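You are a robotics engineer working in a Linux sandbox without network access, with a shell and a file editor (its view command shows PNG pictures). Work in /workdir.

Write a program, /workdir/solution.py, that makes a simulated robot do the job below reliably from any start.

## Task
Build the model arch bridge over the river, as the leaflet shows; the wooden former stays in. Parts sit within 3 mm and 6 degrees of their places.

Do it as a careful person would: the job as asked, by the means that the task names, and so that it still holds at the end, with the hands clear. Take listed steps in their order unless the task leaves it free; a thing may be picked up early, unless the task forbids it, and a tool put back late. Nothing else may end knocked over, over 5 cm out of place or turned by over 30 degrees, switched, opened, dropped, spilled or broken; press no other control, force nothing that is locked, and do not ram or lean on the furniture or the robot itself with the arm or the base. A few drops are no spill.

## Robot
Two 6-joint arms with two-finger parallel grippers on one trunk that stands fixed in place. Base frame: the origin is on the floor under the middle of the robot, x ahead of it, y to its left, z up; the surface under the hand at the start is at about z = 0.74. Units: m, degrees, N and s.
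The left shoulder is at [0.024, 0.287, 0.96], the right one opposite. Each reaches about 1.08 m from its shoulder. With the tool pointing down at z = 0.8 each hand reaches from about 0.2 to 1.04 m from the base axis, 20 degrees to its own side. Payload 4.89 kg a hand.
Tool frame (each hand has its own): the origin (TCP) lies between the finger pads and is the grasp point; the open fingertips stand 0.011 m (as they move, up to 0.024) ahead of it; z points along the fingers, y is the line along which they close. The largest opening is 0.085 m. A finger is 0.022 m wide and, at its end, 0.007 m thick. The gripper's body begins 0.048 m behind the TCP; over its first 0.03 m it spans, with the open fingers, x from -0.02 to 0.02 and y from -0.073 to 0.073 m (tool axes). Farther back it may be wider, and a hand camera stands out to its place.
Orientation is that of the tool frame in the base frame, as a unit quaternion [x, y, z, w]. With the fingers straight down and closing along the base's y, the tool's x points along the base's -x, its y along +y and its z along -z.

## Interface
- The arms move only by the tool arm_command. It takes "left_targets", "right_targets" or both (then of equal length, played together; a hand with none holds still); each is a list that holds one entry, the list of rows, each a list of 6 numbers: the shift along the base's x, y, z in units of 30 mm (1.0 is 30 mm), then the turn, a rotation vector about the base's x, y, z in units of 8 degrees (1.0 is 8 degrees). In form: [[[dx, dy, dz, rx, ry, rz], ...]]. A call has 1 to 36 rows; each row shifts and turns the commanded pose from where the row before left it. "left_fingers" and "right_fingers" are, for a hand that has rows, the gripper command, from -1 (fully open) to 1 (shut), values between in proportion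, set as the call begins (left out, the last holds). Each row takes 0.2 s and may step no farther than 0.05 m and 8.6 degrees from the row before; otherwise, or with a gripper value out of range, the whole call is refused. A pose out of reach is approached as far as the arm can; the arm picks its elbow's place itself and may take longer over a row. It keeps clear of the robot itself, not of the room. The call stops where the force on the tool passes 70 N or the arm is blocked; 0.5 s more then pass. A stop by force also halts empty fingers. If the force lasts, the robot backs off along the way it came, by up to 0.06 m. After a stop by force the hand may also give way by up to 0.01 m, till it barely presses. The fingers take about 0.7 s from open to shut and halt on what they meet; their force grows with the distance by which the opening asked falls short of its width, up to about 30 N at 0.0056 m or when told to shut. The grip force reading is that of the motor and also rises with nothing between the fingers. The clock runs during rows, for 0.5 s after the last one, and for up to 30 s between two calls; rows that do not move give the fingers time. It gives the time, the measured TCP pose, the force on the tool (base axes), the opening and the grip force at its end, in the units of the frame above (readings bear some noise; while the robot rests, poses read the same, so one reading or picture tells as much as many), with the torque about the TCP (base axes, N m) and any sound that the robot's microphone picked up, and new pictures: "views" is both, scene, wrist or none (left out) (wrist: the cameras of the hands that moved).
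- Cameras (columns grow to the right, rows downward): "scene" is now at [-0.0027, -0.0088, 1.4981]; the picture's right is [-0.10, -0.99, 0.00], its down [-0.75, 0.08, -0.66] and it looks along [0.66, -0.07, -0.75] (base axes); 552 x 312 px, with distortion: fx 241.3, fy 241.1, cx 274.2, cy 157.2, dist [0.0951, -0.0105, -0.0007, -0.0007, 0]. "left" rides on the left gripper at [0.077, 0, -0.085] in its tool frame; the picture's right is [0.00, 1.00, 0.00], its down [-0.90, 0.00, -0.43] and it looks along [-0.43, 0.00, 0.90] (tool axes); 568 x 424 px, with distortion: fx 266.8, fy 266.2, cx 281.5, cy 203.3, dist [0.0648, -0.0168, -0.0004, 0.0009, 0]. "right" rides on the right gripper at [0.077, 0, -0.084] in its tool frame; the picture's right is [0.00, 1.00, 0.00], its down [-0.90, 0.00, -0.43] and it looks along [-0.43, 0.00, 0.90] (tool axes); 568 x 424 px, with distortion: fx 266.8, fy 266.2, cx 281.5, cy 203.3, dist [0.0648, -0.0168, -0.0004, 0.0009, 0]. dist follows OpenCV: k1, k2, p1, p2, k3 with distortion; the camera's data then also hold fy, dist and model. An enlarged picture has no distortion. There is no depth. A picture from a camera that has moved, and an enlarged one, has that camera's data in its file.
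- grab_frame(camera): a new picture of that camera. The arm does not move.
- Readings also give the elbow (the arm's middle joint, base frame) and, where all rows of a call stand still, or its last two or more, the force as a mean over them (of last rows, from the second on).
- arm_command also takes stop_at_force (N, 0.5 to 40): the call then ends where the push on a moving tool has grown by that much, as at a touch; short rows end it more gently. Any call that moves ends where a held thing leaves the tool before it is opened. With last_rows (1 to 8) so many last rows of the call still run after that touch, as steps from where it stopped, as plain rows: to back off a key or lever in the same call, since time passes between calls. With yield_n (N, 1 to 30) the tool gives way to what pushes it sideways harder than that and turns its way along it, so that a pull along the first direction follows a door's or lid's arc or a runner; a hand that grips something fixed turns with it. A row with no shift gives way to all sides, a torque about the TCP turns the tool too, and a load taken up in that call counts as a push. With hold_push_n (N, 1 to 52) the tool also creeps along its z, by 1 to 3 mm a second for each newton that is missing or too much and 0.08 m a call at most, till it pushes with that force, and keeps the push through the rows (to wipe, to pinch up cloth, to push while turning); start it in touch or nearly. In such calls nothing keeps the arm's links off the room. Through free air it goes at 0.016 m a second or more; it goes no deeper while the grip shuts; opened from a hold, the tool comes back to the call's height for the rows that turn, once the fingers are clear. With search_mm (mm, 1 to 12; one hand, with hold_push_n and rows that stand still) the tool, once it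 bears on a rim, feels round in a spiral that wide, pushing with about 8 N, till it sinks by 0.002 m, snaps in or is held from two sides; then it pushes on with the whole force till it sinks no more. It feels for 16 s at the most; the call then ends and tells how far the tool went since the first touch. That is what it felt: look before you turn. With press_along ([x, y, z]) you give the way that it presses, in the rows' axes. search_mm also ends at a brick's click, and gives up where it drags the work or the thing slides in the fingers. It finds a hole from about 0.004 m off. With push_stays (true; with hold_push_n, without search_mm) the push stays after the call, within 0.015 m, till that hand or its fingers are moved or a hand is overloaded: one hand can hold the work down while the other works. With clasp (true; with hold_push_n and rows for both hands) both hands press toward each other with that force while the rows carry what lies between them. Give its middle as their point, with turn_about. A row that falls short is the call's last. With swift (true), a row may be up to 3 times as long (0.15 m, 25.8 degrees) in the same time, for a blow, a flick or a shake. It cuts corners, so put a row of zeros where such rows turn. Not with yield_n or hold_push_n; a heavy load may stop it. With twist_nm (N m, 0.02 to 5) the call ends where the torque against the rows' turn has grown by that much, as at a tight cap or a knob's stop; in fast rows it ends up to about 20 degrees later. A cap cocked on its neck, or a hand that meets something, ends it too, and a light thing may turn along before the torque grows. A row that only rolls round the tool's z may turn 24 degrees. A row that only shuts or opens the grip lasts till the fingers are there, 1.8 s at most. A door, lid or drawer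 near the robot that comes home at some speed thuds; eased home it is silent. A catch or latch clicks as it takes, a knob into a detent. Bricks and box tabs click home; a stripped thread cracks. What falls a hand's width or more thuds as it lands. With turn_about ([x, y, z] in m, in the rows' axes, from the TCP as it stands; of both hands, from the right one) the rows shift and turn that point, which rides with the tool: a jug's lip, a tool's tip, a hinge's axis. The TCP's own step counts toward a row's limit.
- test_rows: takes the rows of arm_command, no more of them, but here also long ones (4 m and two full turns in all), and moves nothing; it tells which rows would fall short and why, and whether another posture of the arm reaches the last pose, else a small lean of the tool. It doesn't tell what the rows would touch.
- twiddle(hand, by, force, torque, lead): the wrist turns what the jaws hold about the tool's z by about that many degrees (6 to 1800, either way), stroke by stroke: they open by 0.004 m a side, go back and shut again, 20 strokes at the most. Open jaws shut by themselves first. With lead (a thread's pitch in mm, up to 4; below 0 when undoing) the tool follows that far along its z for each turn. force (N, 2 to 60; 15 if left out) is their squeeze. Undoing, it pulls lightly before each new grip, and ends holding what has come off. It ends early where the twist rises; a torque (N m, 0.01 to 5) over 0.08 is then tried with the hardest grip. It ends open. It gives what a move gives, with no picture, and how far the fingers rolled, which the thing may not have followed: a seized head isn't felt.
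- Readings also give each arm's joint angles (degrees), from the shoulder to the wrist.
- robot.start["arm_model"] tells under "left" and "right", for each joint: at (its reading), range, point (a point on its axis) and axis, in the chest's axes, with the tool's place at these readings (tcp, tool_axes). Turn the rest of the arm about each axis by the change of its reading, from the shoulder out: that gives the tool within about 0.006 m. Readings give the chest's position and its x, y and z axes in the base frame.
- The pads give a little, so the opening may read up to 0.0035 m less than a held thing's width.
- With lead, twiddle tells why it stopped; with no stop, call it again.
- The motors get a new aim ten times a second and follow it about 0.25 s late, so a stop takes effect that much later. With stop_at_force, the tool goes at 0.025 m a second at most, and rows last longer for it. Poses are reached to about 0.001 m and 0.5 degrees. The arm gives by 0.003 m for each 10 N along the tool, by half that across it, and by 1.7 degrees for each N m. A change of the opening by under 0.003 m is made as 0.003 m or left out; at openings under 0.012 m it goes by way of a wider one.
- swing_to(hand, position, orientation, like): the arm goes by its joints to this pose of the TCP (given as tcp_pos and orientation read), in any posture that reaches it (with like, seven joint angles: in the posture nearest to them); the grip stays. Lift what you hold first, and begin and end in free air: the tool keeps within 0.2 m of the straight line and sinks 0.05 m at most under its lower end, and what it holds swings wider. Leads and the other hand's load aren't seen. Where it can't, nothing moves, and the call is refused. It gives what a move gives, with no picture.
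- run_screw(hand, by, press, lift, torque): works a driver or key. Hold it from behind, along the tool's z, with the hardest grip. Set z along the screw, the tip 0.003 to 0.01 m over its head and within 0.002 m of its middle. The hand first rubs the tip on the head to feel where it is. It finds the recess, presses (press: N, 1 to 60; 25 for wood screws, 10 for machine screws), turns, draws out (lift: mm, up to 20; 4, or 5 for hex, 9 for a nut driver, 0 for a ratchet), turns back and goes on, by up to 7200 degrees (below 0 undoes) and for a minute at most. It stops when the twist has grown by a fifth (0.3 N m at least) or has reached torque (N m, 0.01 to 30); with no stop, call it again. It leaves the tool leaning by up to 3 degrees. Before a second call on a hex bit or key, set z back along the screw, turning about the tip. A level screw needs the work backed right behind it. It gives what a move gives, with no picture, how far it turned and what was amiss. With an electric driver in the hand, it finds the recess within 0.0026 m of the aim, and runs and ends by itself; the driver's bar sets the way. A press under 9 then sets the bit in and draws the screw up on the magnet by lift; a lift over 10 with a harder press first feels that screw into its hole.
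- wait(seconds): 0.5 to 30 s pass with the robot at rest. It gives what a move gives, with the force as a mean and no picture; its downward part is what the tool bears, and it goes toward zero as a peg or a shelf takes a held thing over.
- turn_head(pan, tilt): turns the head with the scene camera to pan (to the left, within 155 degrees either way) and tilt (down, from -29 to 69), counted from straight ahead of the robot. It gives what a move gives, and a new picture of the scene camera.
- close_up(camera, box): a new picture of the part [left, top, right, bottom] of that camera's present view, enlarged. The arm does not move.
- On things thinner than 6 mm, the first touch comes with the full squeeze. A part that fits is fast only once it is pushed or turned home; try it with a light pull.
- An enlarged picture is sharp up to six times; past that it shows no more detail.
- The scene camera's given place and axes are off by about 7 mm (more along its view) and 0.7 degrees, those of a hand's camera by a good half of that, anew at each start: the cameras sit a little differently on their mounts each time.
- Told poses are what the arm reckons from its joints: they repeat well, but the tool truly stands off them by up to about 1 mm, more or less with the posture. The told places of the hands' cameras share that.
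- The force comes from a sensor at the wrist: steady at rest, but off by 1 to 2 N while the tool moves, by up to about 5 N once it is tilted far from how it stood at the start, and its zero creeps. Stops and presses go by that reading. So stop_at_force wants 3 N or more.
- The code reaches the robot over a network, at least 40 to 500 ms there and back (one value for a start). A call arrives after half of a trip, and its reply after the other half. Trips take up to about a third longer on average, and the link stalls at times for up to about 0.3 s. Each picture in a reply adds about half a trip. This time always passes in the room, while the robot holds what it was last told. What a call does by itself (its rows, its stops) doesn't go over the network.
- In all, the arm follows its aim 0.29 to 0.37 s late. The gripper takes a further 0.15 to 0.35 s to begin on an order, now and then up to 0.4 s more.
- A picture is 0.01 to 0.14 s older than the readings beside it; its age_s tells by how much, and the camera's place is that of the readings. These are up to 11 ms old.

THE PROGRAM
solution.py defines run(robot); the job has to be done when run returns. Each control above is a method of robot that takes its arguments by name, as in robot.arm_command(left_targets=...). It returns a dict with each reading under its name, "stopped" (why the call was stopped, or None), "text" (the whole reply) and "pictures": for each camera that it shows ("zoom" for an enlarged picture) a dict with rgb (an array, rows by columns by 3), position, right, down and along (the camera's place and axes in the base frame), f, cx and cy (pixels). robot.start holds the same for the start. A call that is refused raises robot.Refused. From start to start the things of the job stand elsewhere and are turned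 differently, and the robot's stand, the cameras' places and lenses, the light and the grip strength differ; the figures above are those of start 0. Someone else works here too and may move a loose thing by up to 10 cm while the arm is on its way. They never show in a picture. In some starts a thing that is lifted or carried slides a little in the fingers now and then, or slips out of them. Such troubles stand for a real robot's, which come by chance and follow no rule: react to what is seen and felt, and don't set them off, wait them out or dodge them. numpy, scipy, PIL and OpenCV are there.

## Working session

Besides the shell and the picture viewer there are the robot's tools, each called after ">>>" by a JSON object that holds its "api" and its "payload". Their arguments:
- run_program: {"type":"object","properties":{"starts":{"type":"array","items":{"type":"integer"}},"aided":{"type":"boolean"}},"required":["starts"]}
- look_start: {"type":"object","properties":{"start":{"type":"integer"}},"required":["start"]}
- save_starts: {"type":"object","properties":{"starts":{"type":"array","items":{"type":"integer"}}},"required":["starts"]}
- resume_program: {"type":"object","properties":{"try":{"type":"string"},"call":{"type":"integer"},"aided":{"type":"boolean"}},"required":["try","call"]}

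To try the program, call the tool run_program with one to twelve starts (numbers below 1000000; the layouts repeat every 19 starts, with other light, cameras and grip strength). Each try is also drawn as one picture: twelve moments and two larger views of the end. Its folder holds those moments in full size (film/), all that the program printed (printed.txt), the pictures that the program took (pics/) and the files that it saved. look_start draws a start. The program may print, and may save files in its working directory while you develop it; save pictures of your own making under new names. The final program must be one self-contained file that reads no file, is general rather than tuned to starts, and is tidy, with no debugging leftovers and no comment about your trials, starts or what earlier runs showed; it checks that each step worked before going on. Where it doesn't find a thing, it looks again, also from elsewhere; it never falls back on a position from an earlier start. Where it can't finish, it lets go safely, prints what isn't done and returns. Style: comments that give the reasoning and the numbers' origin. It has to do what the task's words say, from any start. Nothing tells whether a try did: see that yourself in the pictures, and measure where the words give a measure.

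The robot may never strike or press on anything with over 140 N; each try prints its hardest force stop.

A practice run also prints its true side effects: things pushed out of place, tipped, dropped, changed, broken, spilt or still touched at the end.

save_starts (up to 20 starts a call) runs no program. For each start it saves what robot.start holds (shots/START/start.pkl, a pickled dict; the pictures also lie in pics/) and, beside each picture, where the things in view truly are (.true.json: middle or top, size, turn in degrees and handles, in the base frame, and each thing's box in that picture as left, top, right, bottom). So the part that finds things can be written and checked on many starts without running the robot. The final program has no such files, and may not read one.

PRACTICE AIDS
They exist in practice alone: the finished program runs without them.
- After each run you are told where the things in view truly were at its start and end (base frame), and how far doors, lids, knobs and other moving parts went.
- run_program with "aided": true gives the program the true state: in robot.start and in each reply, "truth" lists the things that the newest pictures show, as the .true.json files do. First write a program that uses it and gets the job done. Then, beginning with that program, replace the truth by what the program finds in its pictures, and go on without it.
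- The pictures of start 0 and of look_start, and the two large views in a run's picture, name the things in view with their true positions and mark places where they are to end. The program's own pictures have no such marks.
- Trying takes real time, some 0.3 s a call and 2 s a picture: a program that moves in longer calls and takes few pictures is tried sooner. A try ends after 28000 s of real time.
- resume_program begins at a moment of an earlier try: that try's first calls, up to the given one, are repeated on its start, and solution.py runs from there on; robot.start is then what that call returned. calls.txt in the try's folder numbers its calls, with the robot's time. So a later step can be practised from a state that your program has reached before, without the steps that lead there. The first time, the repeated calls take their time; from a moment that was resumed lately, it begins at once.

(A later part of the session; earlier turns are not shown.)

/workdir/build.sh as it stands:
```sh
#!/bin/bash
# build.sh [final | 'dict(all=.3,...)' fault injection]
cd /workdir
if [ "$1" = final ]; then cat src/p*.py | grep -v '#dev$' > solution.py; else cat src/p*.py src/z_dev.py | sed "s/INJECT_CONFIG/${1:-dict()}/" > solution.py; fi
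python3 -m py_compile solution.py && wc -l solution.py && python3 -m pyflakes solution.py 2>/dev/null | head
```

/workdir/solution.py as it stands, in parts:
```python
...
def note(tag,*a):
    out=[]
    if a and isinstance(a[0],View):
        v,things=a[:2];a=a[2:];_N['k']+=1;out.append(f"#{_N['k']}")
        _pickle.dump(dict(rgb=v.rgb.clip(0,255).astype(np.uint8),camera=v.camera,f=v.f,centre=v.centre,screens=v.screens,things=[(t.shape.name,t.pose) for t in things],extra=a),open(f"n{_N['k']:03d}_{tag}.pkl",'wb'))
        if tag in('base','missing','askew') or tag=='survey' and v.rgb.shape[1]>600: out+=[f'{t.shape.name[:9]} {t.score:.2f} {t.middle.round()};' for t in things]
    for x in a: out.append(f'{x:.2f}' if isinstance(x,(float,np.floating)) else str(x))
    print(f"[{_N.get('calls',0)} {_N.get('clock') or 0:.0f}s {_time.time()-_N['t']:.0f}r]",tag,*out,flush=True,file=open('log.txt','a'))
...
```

```bash
cd /workdir; cat src/p2_vision.py src/p3_search.py
```

```text
# ---------------------------------------------------------------- pictures

class View:
    """An undistorted picture with its camera's pose (right, down, along)."""

    def __init__(self, rgb, camera, f, centre, screens=()):
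        self.rgb, self.camera, self.f = rgb.astype(np.float32), camera, f
        self.centre = np.asarray(centre, float)
        self.screens = list(screens)  # (solids, pose) of the gripper in front of the lens

    @property
    def eye(self):
        return self.camera[:3, 3]

    def pixels(self, local):
        """The pixels of points that are given in the camera's axes."""
        return local[..., :2] * (self.f / local[..., 2:].clip(1)) + self.centre

    def project(self, points):
        return self.pixels(apply(inv(self.camera), points))

    def contains(self, pixels, border=3):
        return ((pixels > border) & (pixels < np.subtract(self.rgb.shape[1::-1], border + 1))).all(-1)

    def scale(self, point):
        """Pixels per mm at a point."""
        return self.f / max(apply(inv(self.camera), point)[2], 1)

    def sees(self, points, things):
        """Which points lie in the picture with none of the things in front of them."""
        seen = self.contains(self.project(points)) & ~screened(points, self.eye, things)
        for solids, place in self.screens:
            back = inv(place)
            seen[seen] = ~hidden(solids, apply(back, points[seen]), apply(back, self.eye))
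        return seen


def sample(image, pixels):
    pixels = np.asarray(pixels, np.float32)
    return cv2.remap(image, pixels[..., 0], pixels[..., 1], cv2.INTER_LINEAR,
                     borderMode=cv2.BORDER_REPLICATE)


def stitched(views):
    """One view from enlargements that were taken from the same place."""
    if len(views) == 1:
        return views[0]
    f = min(view.f for view in views)
    corners = np.vstack([(np.array([(0, 0), view.rgb.shape[1::-1]]) - view.centre) * f / view.f
                         for view in views])
    centre, size = -corners.min(0), tuple(np.ptp(corners, axis=0).astype(int))
    rgb = np.zeros(size[::-1] + (3,), np.float32)
    for view in views:
        warp = np.c_[np.eye(2) * f / view.f, centre - view.centre * f / view.f]
        cv2.warpAffine(view.rgb, warp, size, rgb, cv2.INTER_LINEAR, cv2.BORDER_TRANSPARENT)
    return View(rgb, views[0].camera, f, centre, views[0].screens)


# ------------------------------------------------------ fitting to the edges

@dataclass
class Edges:
    """Edge samples of a thing and the pixels at which a picture shows them."""
    points: np.ndarray   # in the thing's frame
    pixels: np.ndarray
    across: np.ndarray   # the edge's normal in the picture
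    found: np.ndarray
    trust: np.ndarray
    scale: float         # pixels per mm


def find_edges(view, thing, others, reach):
    """Look for a step of colour up to `reach` mm across each visible edge sample."""
    shape, scale = thing.shape, view.scale(thing.middle)
    chosen = np.flatnonzero(shape.showing(apply(inv(thing.pose), view.eye) - shape.edges))
    chosen = chosen[view.sees(apply(thing.pose, shape.edges[chosen]), [thing, *others])]
    if not len(chosen):
        return None
    points = shape.edges[chosen]
    pixels = view.project(apply(thing.pose, points))
    along = unit(view.project(apply(thing.pose, points + shape.ways[chosen])) - pixels)
    across = along[:, ::-1] * (-1, 1)
    reach = max(reach * scale, 1.5)
    # More blur at a longer reach wipes out mortar lines and keeps true steps.
    blur = max(0.9, reach / 4)
    steps = np.arange(-np.ceil(reach + 3 * blur), np.ceil(reach + 3 * blur) + 0.1, 0.5)
    line = pixels[:, None] + across[:, None] * steps[:, None]
    profile = np.mean([sample(view.rgb, line + along[:, None] * side * max(1, scale / 2))
                       for side in range(-2, 3)], axis=0)
    profile /= profile.mean((1, 2), keepdims=True) + 25  # as much weight in shadow as in light
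    slope = norm(gaussian_filter1d(profile, 2 * blur, axis=1, order=1), axis=2) * 5 * blur
    peaks = (slope >= np.roll(slope, 1, 1)) & (slope >= np.roll(slope, -1, 1)) & (abs(steps) <= reach)
    best = (slope * peaks * np.exp(-(steps / reach) ** 2)).argmax(1).clip(1, len(steps) - 2)
    before, peak, after = (slope[np.arange(len(best)), best + k] for k in (-1, 0, 1))
    offset = steps[best] + 0.25 * ((after - before) / (2 * peak - before - after + 1e-9)).clip(-2, 2)
    # Grain alone gives steps of about 4 %. Shadows blur the edges on the table.
    found = peaks.any(1) & (peak > 0.05)
    trust = found * (peak / 0.15).clip(0, 1)
    trust *= np.where(apply(thing.pose, points)[:, 2] < TABLE + 2.5, 0.3, 1)
    return Edges(points, pixels + across * offset[:, None], across, found, trust, scale)


def fit(arrange, spread, others=(), reaches=(4, 2.5, 1.5, 1, 0.7)):
    """Fit parameters, expected at zero within `spread`, to the edges in pictures.

    arrange(parameters) gives (view, camera pose, thing) for each thing in each
    picture. Returns the parameters and the share of the edges that agree.
    """
    spread = np.asarray(spread, float)
    values, support = np.zeros(len(spread)), 0.0

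    def misses(trial):
        return np.concatenate([
            ((view.pixels(apply(inv(camera) @ thing.pose, edges.points)) - edges.pixels)
             * edges.across).sum(1) for (view, camera, thing), edges in zip(arrange(trial), found) if edges])

    for reach in reaches:
        arranged, found = arrange(values), []
        for view, camera, thing in arranged:
            view.camera = camera
            company = [other for shown, _, other in arranged if shown is view and other is not thing]
            found.append(find_edges(view, thing, [*others, *company], reach))
        if not any(found):
            return values, 0.0
        trust, good, scale = (np.concatenate(column) for column in zip(*[
            (edges.trust, edges.found, np.full(len(edges.found), edges.scale)) for edges in found if edges]))
        # Errors of model and lens are shared between neighbouring samples, so a
        # sample counts as good to no better than 0.7 mm or a pixel.
        noise, tolerance = np.maximum(0.7 * scale, 1), np.maximum(reach / 3 * scale, 0.5)
        start, origin = misses(values), values
        slopes = np.array([(misses(values + step) - start) * 100
                           for step in np.diag(spread / 100)]).T
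        for _ in range(5):
            miss = start + slopes @ ((values - origin) / spread)
            weighted = slopes.T * trust / noise ** 2 / (1 + (miss / tolerance) ** 2)
            values = values - spread * np.linalg.solve(
                weighted @ slopes + np.eye(len(spread)), weighted @ miss + values / spread)
        support = np.mean(good & (np.abs(misses(values)) < np.maximum(0.6 * scale, 1)))
    for view, camera, _ in arrange(values):
        view.camera = camera
    return values, support


def fitted(views, thing, others, spread, frame=None, **options):
    """The thing moved onto its edges, by about `spread` along and about the frame's axes.

    The default frame has the robot's axes and lies in the thing's middle.
    """
    frame = pose(thing.middle) if frame is None else frame
    local = inv(frame) @ thing.pose
    values, support = fit(
        lambda change: [(view, view.camera, Thing(thing.shape, frame @ nudge(change) @ local)) for view in views],
        spread, [other for other in others if other is not thing], **options)
    return Thing(thing.shape, frame @ nudge(values) @ local, support)


def best_fit(views, thing, others, spread, frame, leaps):
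    """The best of the fits that begin at leaps from a thing's pose, since one fit reaches only 4 mm.

    A leap is three shifts and three turns in the frame, all in mm at the thing's far end.
    """
    local, best = inv(frame) @ thing.pose, Thing(thing.shape, thing.pose, -1)
    arms = [norm(np.cross(apply(local, thing.shape.corners), axis), axis=1).max() for axis in (X, Y, Z)]
    for leap in sorted(leaps, key=norm):
        guess = frame @ nudge(np.r_[leap[:3], np.degrees(np.divide(leap[3:], arms))]) @ local
        seen = fitted(views, Thing(thing.shape, guess), others, spread, frame)
        seen.score -= 0.004 * apart(seen, thing)
        best = max(best, seen, key=lambda each: each.score)
        if best.score > 0.87:  # bricks and grain lend a wrong fit up to 0.82
            break
    return best


def refound(views, thing, others):
    """A thing that should be in its seat, where the pictures show it."""
    leaps = [size * axis for axis in np.eye(6) for size in (5, -5, 10, -10)]
    leaps = [np.zeros(6)] + [leap for leap in leaps if leap[2] >= 0]  # it can't sink into its seat
    if not thing.shape.alike:  # a tree can lean any way in its hole
        leaps += [np.r_[0, 0, 0, x, y, 0] for x in (-7, 7) for y in (-7, 7)]
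    return best_fit(views, thing, others, (1.5, 1.5, 1, 3, 3, 3), thing.pose, leaps)


ON_TABLE = (5, 5, 0.01, 0.01, 0.01, 8)  # a spread that lets a thing slide and turn only


def nearby(views, thing, others):
    """A loose thing where the pictures show it, within about 8 mm."""
    leaps = [np.zeros(6)] + [size * np.eye(6)[axis] for axis in (0, 1, 5) for size in (5, -5)]
    return best_fit(views, thing, others, ON_TABLE, pose(thing.middle), leaps)


# ---------------------------------------------------------- finding things

# A tone is (redness, blueness, brightness) in log units against the mat's grey,
# which takes out each camera's cast. These are the tones of upward faces,
# followed by the scatter of the first two; both were read off pictures of the kit.
TONES = {
    "bark": (0.25, -0.05, -0.55, 0.20, 0.20), "brick": (0.65, -0.28, -0.20, 0.18, 0.12),
    "cream": (0.13, -0.24, 0.50, 0.05, 0.05), "grass": (-0.14, -0.75, 0.10, 0.07, 0.17),
    "leaf": (-0.40, -1.05, 0.20, 0.11, 0.28), "print": (0.14, -0.15, 0.30, 0.10, 0.10),
    "river": (-0.30, 0.13, -0.10, 0.07, 0.08), "road": (0.10, -0.05, -0.05, 0.05, 0.05),
    "stone": (0.19, -0.23, 0.37, 0.06, 0.06), "tile": (0.60, -0.46, -0.10, 0.10, 0.11),
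    "wood": (0.27, -0.44, 0.20, 0.07, 0.10), "white": (0.13, -0.14, 0.48, 0.05, 0.04),
    "mat": (0.00, 0.00, 0.00, 0.04, 0.04), "green mat": (-0.13, -0.24, 0.09, 0.06, 0.06)}
MATERIALS = list(TONES)
GROUND = ("white", "mat", "green mat")


def tones_of(rgb, grey):
    red, green, blue = np.moveaxis(np.log((rgb + 10) / (grey + 10)), -1, 0)
    # Shade is warmer than light; the terms in green cancel that.
    return np.stack([red - 0.87 * green, blue - 1.14 * green, green], -1).astype(np.float32)


def grey_in(view, points):
    """The mat's colour: the bluest of what shows at points that lie mostly on it."""
    pixels = view.project(points[view.sees(points, [])])
    colours = sample(cv2.blur(view.rgb, (3, 3)), pixels[None])[0]
    blueness = (colours[:, 2] + 10) / (colours[:, 0] + 10)
    return np.median(colours[blueness >= np.median(blueness)], axis=0)


def likelihood(tones, material, shaded):
    """How dense a material's tones are here. Upright faces are darker and vary more."""
    red, blue, bright, *scatter = TONES[material]
    scatter = np.float32(scatter + [0.3 if shaded else 0.2])
    miss = ((tones - np.float32([red, blue, bright - 0.6 * shaded])) / scatter) ** 2
    return (1 + miss.sum(-1) / 7) ** -5 / scatter.prod()


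@functools.lru_cache(None)
def outline(shape, sight):
    """The edge samples and coloured spots that show from a direction, well shuffled."""
    sight, shuffle = unit(np.array(sight, float)), np.random.default_rng(0).permutation
    edges = np.flatnonzero(shape.showing(sight))
    spots = np.flatnonzero((shape.normals @ sight > 0.25) & np.array(shape.materials, bool))
    edges = shuffle(edges[~hidden(shape.solids, shape.edges[edges], sight * 1e4)])
    spots = shuffle(spots[~hidden(shape.solids, shape.spots[spots], sight * 1e4)])
    return edges, spots, np.array([MATERIALS.index(shape.materials[spot]) for spot in spots], int)


def leading(scores, places, count):
    """The best tries, only a few from each 24 mm cell, so that one clear thing can't crowd out the rest."""
    order = np.argsort(-scores)
    cells = (places[order, :2] // 24) @ (1000, 1)
    by_cell = np.argsort(cells, kind="stable")
    rank = np.empty(len(order), int)
    rank[by_cell] = np.arange(len(order)) - np.searchsorted(cells[by_cell], cells[by_cell])
    return order[rank < count // 20][:count]


def distinct(things, count):
    """The first things that lie over 10 mm apart."""
    chosen = []
    for thing in things:
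        if all(apart(thing, other) > 10 for other in chosen):
            chosen.append(thing)
        if len(chosen) == count:
            break
    return chosen


class Finder:
    """Searches one picture for things, round about a point."""

    PIXELS_PER_MM = 0.8  # enough for the smallest part; smooths the bricks' pattern away

    def __init__(self, view, grey, about):
        self.view = view
        self.grey = grey  #dev
        factor = min(1.0, self.PIXELS_PER_MM / view.scale(about))
        rgb = cv2.resize(view.rgb, None, fx=factor, fy=factor, interpolation=cv2.INTER_AREA)
        self.small = View(rgb, view.camera, view.f * factor, (view.centre + 0.5) * factor - 0.5)
        smooth = cv2.GaussianBlur(rgb, (0, 0), 1.0)
        tones = tones_of(smooth, grey)
        # A material's share of a pixel, against bare ground and an even spread of other tones.
        ground = sum(likelihood(tones, name, False) for name in GROUND) / 5
        self.shares = self._packed(1 / (1 + (12 + ground * (name not in GROUND)) / likelihood(tones, name, shaded))
                                   for name in MATERIALS for shaded in (False, True))
        # Steps of colour, sorted into 8 directions and widened for each grid of the search.
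        dx, dy = (cv2.Sobel(np.log(smooth + 25), cv2.CV_32F, *order) / 8 for order in ((1, 0), (0, 1)))
        twice = np.arctan2(2 * (dx * dy).sum(-1), (dx * dx - dy * dy).sum(-1))
        strength = np.sqrt((dx * dx + dy * dy).sum(-1))
        ridge = strength > 0.75 * cv2.dilate(strength, np.ones((3, 3)))
        strength = ridge * ((strength - 0.01) / 0.03).clip(0, 1)
        steps = self._packed(strength * (-np.cos(twice - k * np.pi / 4)).clip(0) ** 3 for k in range(8))
        self.steps = {grid: cv2.dilate(steps, np.ones((size, size)))
                      for grid, size in ((8, 7), (4, 5), (2, 3), (1, 1))}
        for maps in (self.shares, *self.steps.values()):
            maps[[0, -1]] = maps[:, [0, -1]] = 51  # what lies outside the picture counts as 0.2

    @staticmethod
    def _packed(layers):
        """Layers of values from 0 to 1, as bytes to save memory."""
        return np.stack([np.rint(255 * layer).astype(np.uint8) for layer in layers], -1)

    def _look_up(self, maps, pixels, layers):
        column, row = (np.rint(pixels[..., k]).clip(0, maps.shape[1 - k] - 1).astype(np.int32) for k in (0, 1))
        return maps[row, column, layers] / np.float32(255)

    def rate(self, shape, poses, grid, count):
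        """For each pose, how well edges and colours match, from 0 to 1."""
        local = inv(self.view.camera).astype(np.float32) @ poses
        sights = -np.einsum("nij,ni->nj", local[:, :3, :3], local[:, :3, 3]) - shape.middle
        sights = np.rint(4 * unit(sights)).astype(int)
        keys = sights @ (100, 10, 1)
        ratings = np.zeros(len(poses))
        for key in np.unique(keys):
            group = np.flatnonzero(keys == key)
            edges, spots, materials = (part[:count] for part in outline(shape, tuple(sights[group[0]])))
            if not len(spots):
                continue
            points = np.vstack([shape.edges[edges], shape.edges[edges] + shape.ways[edges], shape.spots[spots]])
            placed = points.astype(np.float32) @ local[group, :3, :3].transpose(0, 2, 1) + local[group, None, :3, 3]
            here, ahead, flat = np.split(self.small.pixels(placed), [len(edges), 2 * len(edges)], axis=1)
            way = np.rint(np.arctan2(*np.moveaxis(ahead - here, -1, 0)[::-1]) * 8 / np.pi).astype(np.int32) % 8
            shaded = poses[group, 2, :3] @ shape.normals[spots].T < 0.6
            ratings[group] = (self._look_up(self.steps[grid], here, way).mean(1)
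                              * self._look_up(self.shares, flat, 2 * materials + shaded).mean(1))
        return ratings

    def candidates(self, shape, rest, places, count):
        """The best distinct poses of a thing that lies as `rest` over places on an 8 mm grid."""
        arm = norm(apply(rest, shape.corners)[:, :2], axis=1).max()
        upright = rest[2, 2] > 0.99
        span = (2 * np.pi / shape.alike if shape.alike else 0) if upright else 2 * np.pi
        yaws = np.arange(0, span, 8 / arm) if span else np.zeros(1)
        tries = np.c_[np.repeat(places, len(yaws), axis=0), np.tile(yaws, len(places))]
        around = np.array([(x, y, 0, yaw / arm) for x in (-1, 1) for y in (-1, 1)
                           for yaw in ((-1, 1) if span else (0,))])

        def poses(batch):
            turned = np.tile(np.eye(4, dtype=np.float32), (len(batch), 1, 1))
            turned[:, 0, 0] = turned[:, 1, 1] = np.cos(batch[:, 3])
            turned[:, 1, 0], turned[:, 0, 1] = np.sin(batch[:, 3]), -np.sin(batch[:, 3])
            turned[:, :3, 3] = batch[:, :3]
            return turned @ rest.astype(np.float32)

        for grid, samples, keep in ((8, 20, 1200), (4, 50, 300), (2, 100, 2400)):
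            scores = np.concatenate([self.rate(shape, poses(batch), grid, samples)
                                     for batch in np.array_split(tries, len(tries) // 50000 + 1)])
            order = leading(scores, tries, keep)
            best = [Thing(shape, place.astype(float)) for place in poses(tries[order])]
            tries = (tries[order, None] + around * grid / 4).reshape(-1, 4)
        return distinct(best, count)

    def judged(self, thing, others):
        """How well the picture bears a thing out, and how much of the thing it can show."""
        shape, view = thing.shape, self.view
        sight = tuple(np.rint(8 * unit(apply(inv(thing.pose), view.eye) - shape.middle)))
        _, spots, materials = (part[:300] for part in outline(shape, sight))
        found = find_edges(view, thing, others, 2)
        if not found or not len(spots):
            return 0.0, 0.0
        miss = ((view.project(apply(thing.pose, found.points)) - found.pixels) * found.across).sum(1)
        agree = found.found & (np.abs(miss) < max(0.8 * found.scale, 1))
        points = apply(thing.pose, shape.spots[spots])
        shaded = shape.normals[spots] @ thing.pose[2, :3] < 0.6
        shares = self._look_up(self.shares, self.small.project(points), 2 * materials + shaded)
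        seen = view.sees(points, others)
        return agree.mean() * np.sqrt(shares[seen].sum() / max(seen.sum(), 1)), seen.mean()


# True things score 0.65 to 0.95, or less if half hidden. Chance likenesses reach 0.4 among upright
# poses, 0.58 among all those in which a thing can fall, and 0.7 for the plain keystone on plain stone.
LIKELY, CONVINCING, CERTAIN = 0.45, 0.6, 0.75


def refitted(finders, thing, others):
    """Each picture's own fit of a thing, since the cameras disagree by a mm or two."""
    return [fitted([finder.view], thing, others, np.multiply(ON_TABLE, 0.4), reaches=(3, 2, 1))
            for finder in finders]


def verdict(finders, copies, others):
    """How well the pictures bear out their fits of a thing, and how many whole views of it they add up to."""
    scores, seen = np.array([finder.judged(copy, others) for finder, copy in zip(finders, copies)]).T
    return scores @ seen / max(seen.sum(), 1e-3), seen.sum()


def right_way_up(finders, thing, known):
    """The deck and the parapets have the same outline when upturned; their marks tell them apart."""
    if thing.shape not in (DECK, PARAPET):
        return thing

    def evidence(way):
        edges = sum(way.shape.showing(apply(inv(way.pose), finder.view.eye)).sum() for finder in finders)
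        return (verdict(finders, refitted(finders, way, known), known)[0] - 0.4) * edges

    middle = thing.shape.middle
    return max(thing, Thing(thing.shape, thing.pose @ shift(*middle) @ turn(X * 180) @ shift(*-middle)), key=evidence)


def slid_out(finders, wedge, others):
    """A covered wedge where the pictures show it. It can move only across the bridge."""
    def evidence(thing):
        score, shown = verdict(finders, refitted(finders, thing, others), others)
        return (score - 0.5) * shown

    views = [finder.view for finder in finders]
    places = [wedge.pose @ shift(y=y) for y in (-5, 5, -10, 10, -15, 15)]
    best = max((fitted(views, Thing(wedge.shape, place), others, (1, 2.5, 0.5, 0.5, 0.5, 4), place)
                for place in places), key=evidence)
    return best if evidence(best) > evidence(wedge) + 0.1 and apart(best, wedge) > 5 else wedge


def has_room(thing, known):
    """Whether a thing could be there beside the known ones. The models lack their holes, up to 9.5 mm deep."""
    for other in known:
        local = apply(inv(other.pose), np.vstack([thing.middle, thing.corners]))
        if overlap(thing, other, 10) or outside(other.shape.solids, local[0]) < 0:
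            return False
        if other.shape is BASE:  # too thin for that test, so each corner has to stay over its floor
            holes = norm(np.c_[abs(local[:, 0]) - 92, local[:, 1] + 54], axis=1) < 9
            floor = np.select([holes, ~over_base(local, -4), abs(local[:, 1]) < 26], [4, 0, 8], 13.5)
            if (local[:, 2] < floor - 5).any():
                return False
    return True


def propped(thing, known, table):
    """Whether a thing's middle lies over what it touches, give or take the errors of seeing."""
    cloud = thing.cloud
    gaps = [outside(other.shape.solids, apply(inv(other.pose), cloud)) for other in known
            if norm(other.middle - thing.middle) < other.shape.radius + thing.shape.radius + 6]
    contacts = cloud[np.min([cloud[:, 2] - table, *gaps], axis=0) < 6]
    return ((contacts - thing.middle) @ circle(0, 0, 0, 1, 8).T).max(0, initial=-9).min() > -8


def flat_offers(finders, shape, number, places, known, fallen):
    """What each picture takes for things of a shape that lie flat on the table or the base."""
    offers = []
    for base in (thing for thing in known if fallen and thing.shape is BASE):
        places = places + 13.5 * Z * over_base(apply(inv(base.pose), places), 0)[:, None]
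    for finder in finders:
        shown = places[finder.view.contains(finder.view.project(places))]
        for rest in (rests(shape) if fallen else [np.eye(4)]) if len(shown) else ():
            for thing in finder.candidates(shape, rest, shown, 2 * number + 3):
                if not any(overlap(thing, other) for other in known):
                    thing = fitted([finder.view], thing, known, ON_TABLE, reaches=(5, 3, 2, 1))
                    if finder.judged(thing, known)[0] > 0.3 and all(apart(thing, other) > 4 for other in offers):
                        offers.append(thing)
    return offers


def drops(shape, places, known, count, random):
    """Random poses in which a shape, let down over the places, first touches one of the known things."""
    corner, cloud = places.min(0)[:2] - 250, np.vstack([thing.cloud for thing in known])
    heights = np.full((500, 500), places[0, 2], np.float32)

    def cells(points):
        return tuple(np.moveaxis(((points[..., :2] - corner) / 4).astype(np.int32).clip(0, 499), -1, 0))

    np.maximum.at(heights, cells(cloud), cloud[:, 2])
    heights = cv2.morphologyEx(heights, cv2.MORPH_CLOSE, np.ones((3, 3)))
    places = places[KDTree(cloud[:, :2]).query(places[:, :2])[0] < shape.radius]
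    if not len(places):
        return np.empty((0, 4, 4))
    # Most lie nearly as they would on a level top.
    leans = unit(random.normal(size=(count, 3)) * (1, 1, 0)) * random.uniform(size=(count, 1)) ** 2
    turns = (Rotation.from_rotvec(leans) * Rotation.from_rotvec(random.uniform(0, 2 * np.pi, (count, 1)) * Z)
             * Rotation.from_matrix(np.array(rests(shape))[:, :3, :3])[random.integers(len(rests(shape)), size=count)])
    poses = np.tile(np.eye(4, dtype=np.float32), (count, 1, 1))
    poses[:, :3, :3] = turns.as_matrix()
    poses[:, :3, 3] = random.choice(places, count) + random.uniform(-4, 4, (count, 3)) - turns.apply(shape.middle)
    hull = random.permutation(shape.cloud)[:50].astype(np.float32)
    for batch in np.array_split(poses, 15):
        points = hull @ batch[:, :3, :3].transpose(0, 2, 1) + batch[:, None, :3, 3]
        batch[:, 2, 3] += (heights[cells(points)] - points[..., 2]).max(1)
    return poses


def askew_offers(finders, shape, places, known):
    """What the pictures together take for a thing on or against others: random drops, bettered step by step."""
    random = np.random.default_rng(0)
    props = [thing for thing in known if thing.shape is not LEAFLET]  # that is too steep to bear anything
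    poses = drops(shape, places, props, 150000, random)
    if not len(poses):
        return []
    for grid, samples, change in ((8, 20, 5), (8, 30, 4), (4, 40, 3), (4, 50, 2), (2, 70, 1.5), (2, 100, 1)):
        scores = sum(finder.rate(shape, poses, grid, samples) for finder in finders)
        middles = poses[:, :3, :3] @ shape.middle + poses[:, :3, 3]
        order = leading(scores, middles, 1000)
        best = [Thing(shape, poses[k].astype(float)) for k in order]
        order = np.repeat(order, 15)
        # A slim thing can roll far about its length before that shows.
        arms = [norm(np.cross(shape.corners - shape.middle, axis), axis=1).max() for axis in (X, Y, Z)]
        changes = random.normal(0, change, (len(order), 6)) * (np.arange(len(order)) % 15 > 0)[:, None]
        poses = poses[order]
        poses[:, :3, :3] = poses[:, :3, :3] @ Rotation.from_rotvec(changes[:, 3:] / arms).as_matrix()
        poses[:, :3, 3] = middles[order] + changes[:, :3] - poses[:, :3, :3] @ shape.middle
    possible = (thing for thing in best if has_room(thing, known) and propped(thing, props, places[0, 2]))
    return [fitted([finder.view for finder in finders], thing, known, (3, 3, 3, 6, 6, 6), reaches=(5, 3, 2, 1))
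            for thing in distinct(possible, 12)]


def search(finders, wanted, places, known, fallen=False):
    """Find up to wanted[shape] things of each shape over the places, clear of the known things.

    All pictures judge each offer. The finders come sharpest first.
    """
    offers, found = [], []
    for shape, number in wanted.items():
        offers += flat_offers(finders, shape, number, places, known, fallen)
        if fallen and len(finders) > 1:
            offers += askew_offers(finders, shape, places, known)
    offers = [right_way_up(finders, thing, known) if fallen else thing for thing in offers if has_room(thing, known)]
    copies = {thing: refitted(finders, thing, known) for thing in offers}

    def judge(thing):
        score, shown = verdict(finders, copies[thing], known + found)
        thing.score = score * np.sqrt(min(shown, 1))  # a glimpse proves less than a whole view

    for thing in offers:
        judge(thing)
    while offers:
        # Big things go first: a corner of one can pass for a small thing, but not the other way.
        best = max(offers, key=lambda thing: (thing.score - 0.35) * np.sqrt(thing.shape.radius))
        offers.remove(best)
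        if best.score > LIKELY and sum(thing.shape is best.shape for thing in found) < wanted[best.shape]:
            found.append(best)
            offers = [thing for thing in offers if not overlap(thing, best)]
            for thing in offers:
                if norm(thing.middle - best.middle) < best.shape.radius + 150:
                    judge(thing)
    return found


def grid(frame, xs, ys, step=8):
    """Points on a frame's floor."""
    return apply(frame, block(np.arange(xs[0], xs[1] + 1, step), np.arange(ys[0], ys[1] + 1, step), [0]))


WORKPLACE = (-420, 380), (-250, 340)  # round the base: from the rack to the table's end, and up to the leaflet
KIT = {ABUTMENT: 2, FORMER: 1, SEGMENT: 4, KEYSTONE: 1, SPANDREL: 2, DECK: 1, PARAPET: 2, TREE: 2}
```

```bash
cd /workdir; cat src/p4_plan.py
```

```text
# ------------------------------------------------------------ the arm's room
# The links are those of robot.start["arm_model"]; side is 1 left and -1 right.

UPPER_ARM, FOREARM, WRIST_ASIDE, WRIST_LINK, TOOL_LENGTH = 425, 392, 134, 100, 242
STRETCH = 815     # shoulder to wrist, 2 mm short of a straight elbow
SPIN_LIMIT = 172  # the last joint stops at 175 degrees
LENS = pose((76.8, 0, -84.5), np.array([(0, 1, 0), (-0.9026, 0, -0.4305), (-0.4305, 0, 0.9026)]).T)


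class Posture:
    """Where the wrist's links lie when the tool has a pose, with the elbow up."""

    def __init__(self, side, tool):
        shoulder = np.array([60, 420 * side, 960.0])
        pointing = tool[:3, 2]
        self.outer = tool[:3, 3] - TOOL_LENGTH * pointing
        x, y, _ = self.outer - shoulder
        heading = np.arctan2(y, x) + side * np.arcsin(min(1, WRIST_ASIDE / np.hypot(x, y)))
        self.hinge = np.array([-np.sin(heading), np.cos(heading), 0])
        self.link = unit(np.cross(pointing, self.hinge))
        self.inner = self.outer - WRIST_LINK * self.link
        line = self.inner + WRIST_ASIDE * side * self.hinge - shoulder
        self.stretch = norm(line)
        self.spin = np.degrees(np.arctan2(tool[:3, 1] @ self.link, -tool[:3, 0] @ self.link))
        # Nearer than 300 mm the arm folds onto itself; along the hinge the wrist is singular.
        # The wrist also has to keep off the trunk and the other arm's shoulder.
        self.possible = (300 < self.stretch < STRETCH and abs(self.spin) < SPIN_LIMIT
                         and abs(pointing @ self.hinge) < 0.93
                         and self.outer[0] > 270 and norm(self.outer - shoulder * (1, -1, 1)) > 340)
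        out = (self.stretch ** 2 + UPPER_ARM ** 2 - FOREARM ** 2) / (2 * self.stretch)
        elbow = (shoulder + out * unit(line)
                 + np.sqrt(max(UPPER_ARM ** 2 - out ** 2, 0)) * np.cross(unit(line), self.hinge))
        aside = -WRIST_ASIDE * side * self.hinge
        self.bones = np.array([(self.outer + 90 * pointing, self.outer - 15 * pointing),
                               (self.outer, self.inner - 15 * self.link),
                               (self.inner, shoulder + line), (shoulder + line, elbow),
                               (elbow, elbow + 1.25 * aside), (elbow + aside, shoulder + aside)])

    @property
    def solids(self):
        ball = 70 * unit(np.vstack([block((-1, 1), (-1, 1), (-1, 1)), np.eye(3), -np.eye(3)]))
        return [faces_of(np.vstack([start + ball, end + ball])) for start, end in self.bones]

    def room(self, points):
        """How far the points stay from the wrist and the forearm, which are 100 mm thick."""
        bones = self.bones[:4]
        start, length = bones[:, 0], bones[:, 1] - bones[:, 0]
        floor = bones[..., 2].min() - 50
        offsets = points[points[:, 2] > floor - 30, None] - start
        along = ((offsets * length).sum(-1) / (length ** 2).sum(-1)).clip(0, 1)
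        return min(norm(offsets - along[..., None] * length, axis=-1).min(initial=1e3) - 50, floor - TABLE)


def between(side, start, end, step=30.0, angle=7.0):
    """Poses from start to end, turning the way round that the last joint allows."""
    spin = Posture(side, start).spin, Posture(side, end).spin
    lean = np.degrees(norm(end[:3, 2] - start[:3, 2]))
    swing = angle_between(Posture(side, start).link, Posture(side, end).link)
    turned = norm(difference(start, end)[3:])
    if turned > 20:
        turned = min(abs(spin[1] - spin[0]) + swing + lean, 360)
    count = int(np.ceil(max(norm(end[:3, 3] - start[:3, 3]) / step, turned / angle, 1e-6)))
    poses = []
    for share in np.arange(1, count + 1) / count:
        tool = pose(start[:3, 3] + share * (end[:3, 3] - start[:3, 3]))
        if turned <= 20:
            tool[:3, :3] = turn(share * difference(start, end)[3:])[:3, :3] @ start[:3, :3]
        else:
            tool[:3, 2] = unit(start[:3, 2] + share * (end[:3, 2] - start[:3, 2]))
            tool[:3, 0] = -Posture(side, tool).link
            tool[:3, 1] = np.cross(tool[:3, 2], tool[:3, 0])
            tool = tool @ turn(Z * (spin[0] + share * (spin[1] - spin[0])))
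        poses.append(tool)
    return poses


def fingertip(opening):
    """How far the fingertips stand ahead of the TCP; they swing forward as they shut."""
    return np.interp(opening, (20, 30, 43, 55, 70, 85), (24, 23.6, 22.4, 20.3, 16.5, 11))


class Gripper:
    """The hand's solids in the tool's frame, taken from pictures of it."""

    def __init__(self, opening):
        inner, tip = opening / 2, fingertip(opening)
        finger = [np.vstack([block((-11, 11), (inner, inner + 7.5), [tip]),
                             block((-11, 11), (inner, inner + 14), (tip - 8, tip - 38))]),
                  np.vstack([block((-14, 14), (inner, inner + 16), [tip - 36]),
                             block((-19.5, 19.5), (inner + 1, inner + 32), (tip - 46, tip - 58)),
                             block((-19.5, 19.5), (5, 71), [-88])])]
        body = [block((-20, 20), (-30, 30), (-92, -55)), block((-38, 38), (-43, 43), (-160, -88)),
                block((-15, 15), (-73, 73), (-104, -88)), block((-60, -35), (-16, 16), (-135, -88))]
        camera = [block((35, 70), (-6, 6), (-122, -98)), block((64, 102), (-14, 14), (-116, -80))]
        self.parts = finger + [solid * (1, -1, 1) for solid in finger] + body + camera
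        self.solids, self.corners = [faces_of(solid) for solid in self.parts], np.vstack(self.parts)
        self.faces = np.vstack(self.solids).astype(np.float32)
        self.firsts = np.cumsum([0] + [len(faces) for faces in self.solids[:-1]])

    def shape(self):
        return Shape("hand", self.parts, lambda point, normal: None)

    def room(self, tool, points):
        local = ((points - tool[:3, 3]) @ tool[:3, :3]).astype(np.float32)
        local = local[((local > (-90, -105, -190)) & (local < (132, 105, 55))).all(1)]
        heights = self.faces[:, :3] @ local.T + self.faces[:, 3:]
        return np.maximum.reduceat(heights, self.firsts).min(initial=30)

    def lowest(self, tool):
        return (self.corners @ tool[2, :3]).min() + tool[2, 3]


@functools.lru_cache(None)
def _gripper(opening):
    return Gripper(opening)


def gripper(opening):
    return _gripper(round(opening))


def cloud_of(things, near=None):
    """The things' surface points, if need be only those within the arm's sweep of a point."""
    points = np.vstack([thing.cloud for thing in things] + [np.empty((0, 3))])
    if near is not None:
        points = points[(norm(points - near, axis=1) < 190) | (points[:, 2] > TABLE + 60)]
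    return points


def room_at(side, tool, opening, points):
    """The least distance of hand and arm from the points, or -1 where the arm can't get."""
    posture = Posture(side, tool)
    return min(gripper(opening).room(tool, points), posture.room(points)) if posture.possible else -1


# ------------------------------------------------------------------ grasps

HOVER = 22  # over its seat a part is then 12 mm clear of the longest peg and the deepest hole
CREEP = 12  # the end of the way down to there, on which a part that slips could be under the fingers
TILTS = (-54, -45, -34, -24, -17, -12, -8, -4, 0, 4, 8, 12, 17, 24, 34, 45, 54)


@dataclass(eq=False)
class Grasp:
    tool: np.ndarray  # where the fingers shut; None for a thing that is held already
    grip: np.ndarray  # the thing's pose in the tool's frame, once the pads have squared it
    width: float
    cost: float = 0.0


@dataclass(order=True)
class Move:
    """One carry. The fingers come in at `opening` and leave at `release`."""
    cost: float
    side: int = field(compare=False)
    thing: Thing = field(compare=False)
    grasp: Grasp = field(compare=False)
    opening: float = field(compare=False)
    goal: np.ndarray = field(compare=False)
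    put: np.ndarray = field(compare=False)
    release: float = field(compare=False)


def alike(shape, place):
    """The poses in which a shape looks as it does at `place`."""
    count = shape.alike or 24
    return [place @ turn(Z * 360 * k / count) for k in range(count)]


def lean_cost(tool):
    """A tilted tool costs, and so does a camera that sees the table at a slant."""
    tilt, slant = (angle_between(-tool[..., 2, :3], axis) for axis in (Z, LENS[:3, 2]))
    return np.where(tilt < 61, (tilt / 20) ** 2 + ((slant - 40).clip(0) / 10) ** 2, np.inf)


def raised(tool, height):
    """The tool drawn upward along the faces of its pads."""
    return shift(*height * unit(Z - tool[2, 1] * tool[:3, 1])) @ tool


def cover(thing, tool, width):
    """The share of the last 22 mm of the worse pad that would bear on the thing."""
    pad = block(np.linspace(-9, 9, 5), [width / 2 - 2.5], fingertip(width) - np.linspace(1, 21, 9))
    local = inv(thing.pose) @ tool
    return min(np.mean(outside(thing.shape.solids, apply(local, pad * (1, side, 1))) < 0) for side in (1, -1))


def grasps(thing, table):
    """The ways to pinch a thing as it lies."""
    shape, found = thing.shape, []
    for place in [thing.pose] if shape.alike else alike(shape, thing.pose)[:12]:
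        for rank, (axis, width, points) in enumerate(shape.grips):
            closing = place[:3, :3] @ axis
            if abs(closing[2]) > (0.6 if shape.alike else 0.72):
                continue
            # Grips can be shallower by this much, but a tree's crown would pop out of the last like a pip.
            shorts = (0, 3) if shape is TREE and width > 20 else (0, 3, 7)
            # The pads right a thin thing that they meet askew by up to 3 mm.
            rolls = [0] + [roll for roll in (8, -8, 16, -16) if shape.alike and width * np.radians(abs(roll)) < 3.2]
            for way, tilt, point in itertools.product((closing, -closing), TILTS, points):
                pointing = turn(way * tilt)[:3, :3] @ unit(closing * closing[2] - Z)
                # The pads reach 11 mm past the point, or as far as leaves 2.5 mm to the table.
                spot = pose(apply(place, point), np.c_[np.cross(way, pointing), way, pointing])
                for roll, short in itertools.product(rolls, shorts):
                    back = shift(z=11 - fingertip(width))
                    square, tool = spot @ back, spot @ turn(X * roll) @ back
                    lift = shift(z=max(0, table + 2.5 - gripper(width).lowest(tool)))
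                    square, tool = (lift @ each @ shift(z=-short) for each in (square, tool))
                    share = cover(thing, square, width)
                    if share > 0.15:
                        cost = (10 * rank + 1.5 * ((points.index(point) + 1) // 2) + abs(roll) + short ** 2 / 7
                                + 10 * max(0, 0.4 - share) + lean_cost(tool) + 15 * abs(closing[2]) * (not shape.alike))
                        found.append(Grasp(tool, inv(square) @ thing.pose, width, float(cost)))
    return found


def finger_room(side, tool, width, points, lift):
    """(cost, opening) for going down to a tool pose or up from it; None if it's too tight."""
    postures = [Posture(side, each) for each in (tool, raised(tool, lift))]
    stretch, spin = np.max([(posture.stretch, abs(posture.spin)) for posture in postures], axis=0)
    # Some of the arm's range is kept for corrections.
    if stretch > STRETCH - 2 or spin > SPIN_LIMIT - 4 or room_at(side, tool, width, points) < 1.2:
        return None
    options = []
    for extra, cost in ((14, 0), (9, 1.5), (6, 4)):
        room = min(room_at(side, raised(tool, height), width + extra, points) for height in (0, 14, 30, lift))
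        if room > 1.5:
            options.append((cost + 2.5 * max(0, 7 - room), width + extra))
        if room > 7:
            break
    # Making up for a part that has turned by 2.5 degrees takes 14 mm more of the arm's reach.
    stretched = (max(0, stretch - 780) / 9) ** 2
    return (min(options)[0] + stretched, min(options)[1]) if options else None


def lift_over(thing, grasp):
    """How far over a grasp the fingers stand 12 mm clear of the thing's top."""
    return max(30, thing.corners[:, 2].max() + 12 - gripper(grasp.width).lowest(grasp.tool))


def pick_room(thing, others):
    """A function that gives finger_room for a side and a grasp of the thing."""
    points, own = cloud_of(others, thing.middle), thing.cloud

    @functools.lru_cache(None)
    def room(side, grasp):
        if grasp.tool is None:
            return 0, grasp.width
        if Posture(side, grasp.tool).possible and gripper(grasp.width + 9).room(grasp.tool, own) > 2:
            return finger_room(side, grasp.tool, grasp.width, points, lift_over(thing, grasp))
        return None

    return room


def moves(thing, options, goals, others, table, sides):
    """The carries that take a thing to a goal by one of the grasps, the cheapest first.

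    goals are (cost, pose) and sides are (cost, side).
    """
    places = [(cost, goal, place) for cost, goal in goals for place in alike(thing.shape, goal)]
    if not places or not options:
        return
    puts = np.array([place for *_, place in places]) @ inv([grasp.grip for grasp in options])[:, None]
    costs = (lean_cost(puts) + np.where(abs(puts[..., 2, 1]) < 0.3, 0, np.inf)
             + np.add.outer([grasp.cost for grasp in options], [cost for cost, *_ in places]))
    costs = costs[..., None] + [cost for cost, _ in sides]
    order = np.argsort(costs, axis=None)[:np.isfinite(costs).sum()]
    room_to_pick, ready = pick_room(thing, others), []
    clouds = functools.lru_cache(None)(lambda *point: cloud_of(others, point))

    @functools.lru_cache(None)
    def room_to_put(side, width, point, put):
        put = np.reshape(put, (4, 4))
        room = gripper(width).lowest(put) > table + 2 and finger_room(side, put, width, clouds(*point), HOVER + 25)
        if not room:
            return None
        blind = screened(point + 12 * Z[None], (put @ LENS)[:3, 3] + HOVER * Z, others)[0]
        return room[0] + 6 * blind, room[1]  # the hand's camera should see the seat

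    for which, where, hand in zip(*np.unravel_index(order, costs.shape)):
        cost, grasp, put = costs[which, where, hand], options[which], puts[which, where]
        goal, side = places[where][1], sides[hand][1]
        while ready and ready[0].cost <= cost:
            yield heapq.heappop(ready)
        pick = room_to_pick(side, grasp)
        leave = pick and room_to_put(side, grasp.width, tuple(goal[:3, 3]), tuple(put.round(3).flat))
        if leave:
            heapq.heappush(ready, Move(cost + pick[0] + leave[0], side, thing, grasp, pick[1], goal, put, leave[1]))
    yield from sorted(ready)


@functools.lru_cache(None)
def turns_needed(shape):
    """For each rest, how many carries it takes one hand to stand the shape up.

    A carry turns it about the line between the pads, by 104 degrees at the most.
    """
    downs = [-rest[2, :3] for rest in rests(shape)]
    turns = [0] + [np.inf] * (len(downs) - 1)
    for _, (i, one), (j, other) in itertools.product(range(4), enumerate(downs), enumerate(downs)):
        if angle_between(one, other) < 104 and any(
                abs(axis @ one) < 0.6 and abs(axis @ other) < 0.25 for axis, *_ in shape.grips):
            turns[i] = min(turns[i], turns[j] + 1)
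    return turns


def landing(thing, rest):
    """How to set a thing down for a rest. What is over 90 degrees is left to its weight."""
    now, then = thing.pose[2, :3], rest[2, :3]
    short = np.clip(angle_between(now, then) - 90, 0, 14) if thing.shape.alike else 0
    place = rest @ turn(short * unit(np.cross(now, then)))
    return shift(z=-apply(place, thing.shape.corners)[:, 2].min()) @ place


def handovers(thing, others, table, meeting):
    """The ways for one hand to pick a thing up and pass it to the other, the cheapest first.

    Gives (side, grasp, opening, the thing's pose as they meet, the other hand's grasp).
    """
    takes = [grasp for grasp in grasps(Thing(thing.shape, shift(z=table)), table) if grasp.cost < 8]
    room_to_pick, points = pick_room(thing, others), cloud_of(others)
    pairs = [(give, take) for give in grasps(thing, table) for take in takes
             if 75 < angle_between(give.grip[2, :3], take.grip[2, :3]) < 125]
    for give, take in sorted(pairs, key=lambda pair: pair[0].cost + pair[1].cost):
        for side in (1, -1) if thing.middle[1] > 0 else (-1, 1):
            pick = room_to_pick(side, give)
            if not pick or gripper(take.width + 20).room(
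                    inv(take.grip), apply(inv(give.grip), gripper(give.width + 20).shape.cloud)) < 20:
                continue
            # Each hand comes down from its own side.
            one, other = give.grip[2, :3], take.grip[2, :3]
            across, up = side * unit(other - one), -unit(one + other)
            place = pose(rotation=np.array([np.cross(across, up), across, up]))
            corners = apply(place, thing.shape.corners)
            place = shift(*meeting - np.r_[corners.mean(0)[:2], corners[:, 2].min()]) @ place
            for height in (60, 90, 130):
                there = shift(z=height) @ place
                if all(room_at(hand, there @ inv(grasp.grip) @ shift(z=-back), grasp.width + 20, points) > 20
                       and gripper(grasp.width + 20).lowest(there @ inv(grasp.grip)) > table + 20
                       for hand, grasp in ((side, give), (-side, take)) for back in (0, 80)) and not any(
                           overlap(Thing(thing.shape, shift(z=-25) @ there), other) for other in others):
                    yield side, give, pick[1], there, take
                    break


@functools.lru_cache(None)
def shut_hands():
    """Poses of the shut hand with its fingertips at the origin, the upright ones first."""
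    tools = []
    for tilt, heading in itertools.product((0, 15, 30, -15, -30, 45, -45), range(0, 360, 30)):
        tool = turn(Z * heading) @ turn(Y * (180 + tilt))
        tips = apply(tool, gripper(0).corners)
        tools.append(shift(*-tips[tips[:, 2] < tips[:, 2].min() + 0.1].mean(0)) @ tool)
    return tools


def can_sweep(side, tool, slide, points):
    """Whether the shut hand has room to come down to a pose, slide from there and rise."""
    return all(room_at(side, shift(*offset) @ tool, 0, points) > 4.5
               for offset in (0 * Z, 45 * Z, slide / 2, slide, slide + 45 * Z))


def free_slides(thing, points):
    """The slides, every 30 degrees from its length, that take a thing no closer to the points than it is."""
    lengthwise = unit(max(thing.pose[:2, 0], thing.pose[:2, 2], key=norm))

    def gap(slide):
        return outside(thing.shape.solids, apply(inv(thing.pose), points - slide)).min(initial=8)

    for heading in range(0, 360, 30):
        slides = np.outer((10, 20, 30, 45, 60, 80, 100), turn(Z * heading)[:3, :2] @ lengthwise)
        yield from itertools.takewhile(lambda slide: gap(slide) > gap(0) - 1, slides)


def drags(thing, others, table):
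    """The ways to slide a thing under the shut fingertips to where it can be picked up.

    Gives (cost, side, the tool as it touches, the slide, the thing's pose after it).
    """
    tops = apply(thing.pose, thing.shape.spots[thing.shape.normals @ thing.pose[2, :3] > 0.93])
    if not len(tops):
        return
    floor, points = max(table, thing.corners[:, 2].min()), cloud_of(others)
    flat = settled(thing, floor)  # a thing that leans slips off its prop
    options = sorted((grasp for grasp in grasps(flat, table) if grasp.cost < 12), key=lambda grasp: grasp.cost)
    # Near a wall, a tip's edge will do.
    tools = shut_hands() + [tool @ shift(x=x) for tool in shut_hands()[:12] for x in (-8, 8)]
    for slide in free_slides(flat, points[(floor + 3 < points[:, 2]) & (points[:, 2] < tops[:, 2].max() + 5)]):
        if not thing.shape.alike and abs(unit(slide) @ flat.pose[:3, 2]) < 0.95:
            continue  # a tree would roll out from under the fingertips
        # Drawn from its middle, or from a point ahead of it, a thing doesn't turn.
        misses = [norm((tops - thing.middle - lead * unit(slide))[:, :2], axis=1) for lead in (0, 40, 80)]
        touches = [tops[miss.argmin()] for miss in misses if miss is misses[0] or miss.min() < 5]
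        room = pick_room(Thing(thing.shape, shift(*slide) @ flat.pose), others)
        picks = ((grasp.cost, room(side, Grasp(shift(*slide) @ grasp.tool, grasp.grip, grasp.width)))
                 for grasp in options for side in (1, -1))
        pick = next((cost + free[0] for cost, free in picks if free), None)
        usable = ((side, shift(*touch) @ tool) for tool in tools for touch in touches for side in (1, -1)
                  if can_sweep(side, shift(*touch) @ tool, slide, points))
        choice = pick is not None and next(usable, None)
        if choice:
            yield pick + norm(slide) / 30, *choice, slide, shift(*slide) @ flat.pose


def pushes(thing, others, table):
    """The ways to shove a thing with the shut fingertips, first those that leave it most in the open.

    Gives (side, the tool as it stands behind the thing, the tool's slide).
    """
    points, own, floor = cloud_of(others), thing.cloud, max(table, thing.corners[:, 2].min())
    nearest = KDTree(points)

    def crowding(slide):
        return (50 - nearest.query(own[::5] + slide)[0]).clip(0).mean() + norm(slide) / 15

    # The last 10 mm of a free slide are kept in hand, since a shoved thing may turn or tip.
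    slides = [slide - 10 * unit(slide) for slide in free_slides(thing, points[points[:, 2] > floor + 3])]
    for slide in sorted((slide for slide in slides if norm(slide) > 15), key=crowding):
        way, tips = unit(slide), []
        # Low down and in line with its middle, a thing is least likely to tip or turn.
        for height, aside in sorted(itertools.product((4, 10, 17, 25, 33, 42), (0, -12, 12, -30, 30, -70, 70)),
                                    key=lambda spot: spot[0] + abs(spot[1])):
            tip = np.r_[thing.middle[:2], floor + height] + aside * np.cross(Z, way)
            ahead = own[(abs((own - tip) @ np.cross(Z, way)) < 8) & (own[:, 2] > tip[2] + 4)]
            if len(ahead):  # the shut fingers are 28 mm thick, and start 6 mm clear
                tips.append(tip + way * (((ahead - tip) @ way).min() - 20))
        for tool, tip, side in itertools.product(shut_hands(), tips, (1, -1)):
            tool = shift(*tip) @ tool
            if can_sweep(side, tool, 0 * way, own) and can_sweep(side, tool, slide + 9 * way, points):
                yield side, tool, slide + 9 * way
                break


# -------------------------------------------------------------------- ways

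def way_between(side, start, end, opening, things, table, held=None, rise=(0, 0), floor=0):
    """The lowest free way as a list of tool poses, or None.

    It goes straight up by rise[0] at least, then across, no lower than `floor`
    where the arm reaches that high, and straight down by rise[1] at least.
    `held` is a thing with its pose in the tool's frame.
    """
    points = cloud_of(things)
    hand = gripper(opening)

    def free(tool, margin):
        lowest = min(hand.lowest(tool), (apply(tool, held.corners)[:, 2].min() if held else np.inf))
        near = points[points[:, 2] > lowest - margin]
        if lowest < table + margin or room_at(side, tool, opening, near) < margin:
            return False
        if held:
            local = apply(inv(tool @ held.pose), near)
            local = local[norm(local - held.shape.middle, axis=1) < held.shape.radius + margin]
            return outside(held.shape.solids, local).min(initial=margin) >= margin
        return True

    def lifted(tool, least, level):
        height = max(least, level - tool[2, 3])
        while height > 0 and not Posture(side, shift(z=height) @ tool).possible:
            height = max(0, height - 5)
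        return shift(z=height) @ tool

    lowest = max(floor, min(start[2, 3] + rise[0], end[2, 3] + rise[1]))
    middle = (start[:3, 3] + end[:3, 3]) / 2
    detours = [None, *middle + block((-200, -100, 0, 100), (-200, -100, 0, 100, 200), [0])]
    costs = [0] + [50 + norm(detour - middle) / 2 for detour in detours[1:]]
    for base in (thing for thing in things if held and thing.shape is BASE):
        # What slips onto the model knocks parts out and is hard to get at, so each mm over it costs.
        detours += [end[:3, 3] + offset for offset in circle(0, 0, 0, 90, 8)]
        costs += [50] * 8
        source, goal = (apply(tool, held.middle) for tool in (start, end))
        for number, detour in enumerate(detours):
            corner = goal if detour is None else detour + goal - end[:3, 3]
            track = np.vstack([spaced(source, corner, 10), spaced(corner, goal, 10)])
            costs[number] += 10 * over_base(apply(inv(base.pose), track), 25).sum()
    options = [(height + cost + 20 * halt, height, number, halt) for height in range(0, 201, 20)
               for number, cost in enumerate(costs) for halt in (False, True)[:1 + bool(number)]]
    for margin in (15, 8, 4):
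        for _, height, number, halt in sorted(options):
            first, last = lifted(start, rise[0], lowest + height), lifted(end, rise[1], lowest + height)
            corners = [first, last]
            if number:
                # The hand turns at the detour's corner, or half on either side of it.
                spot = np.r_[detours[number][:2], lowest + height]
                halfway = between(side, first, last)
                turns = (first, last) if halt else (halfway[len(halfway) // 2],)
                corners[1:1] = [pose(spot, tool[:3, :3]) for tool in turns]
            if all(free(tool, margin) for tool in corners) and all(
                    free(tool, margin) for a, b in zip(corners, corners[1:])
                    for tool in between(side, a, b, 20, 10)[::-1]):
                return corners + [end]
    return None
```

```bash
cd /workdir; ./build.sh final; grep -c "#dev\|note(" solution.py; awk 'length>120' solution.py | wc -l; cp solution.py v/final_042.py; cp -r src v/src_042
```

```text
2307 solution.py
0
0
```

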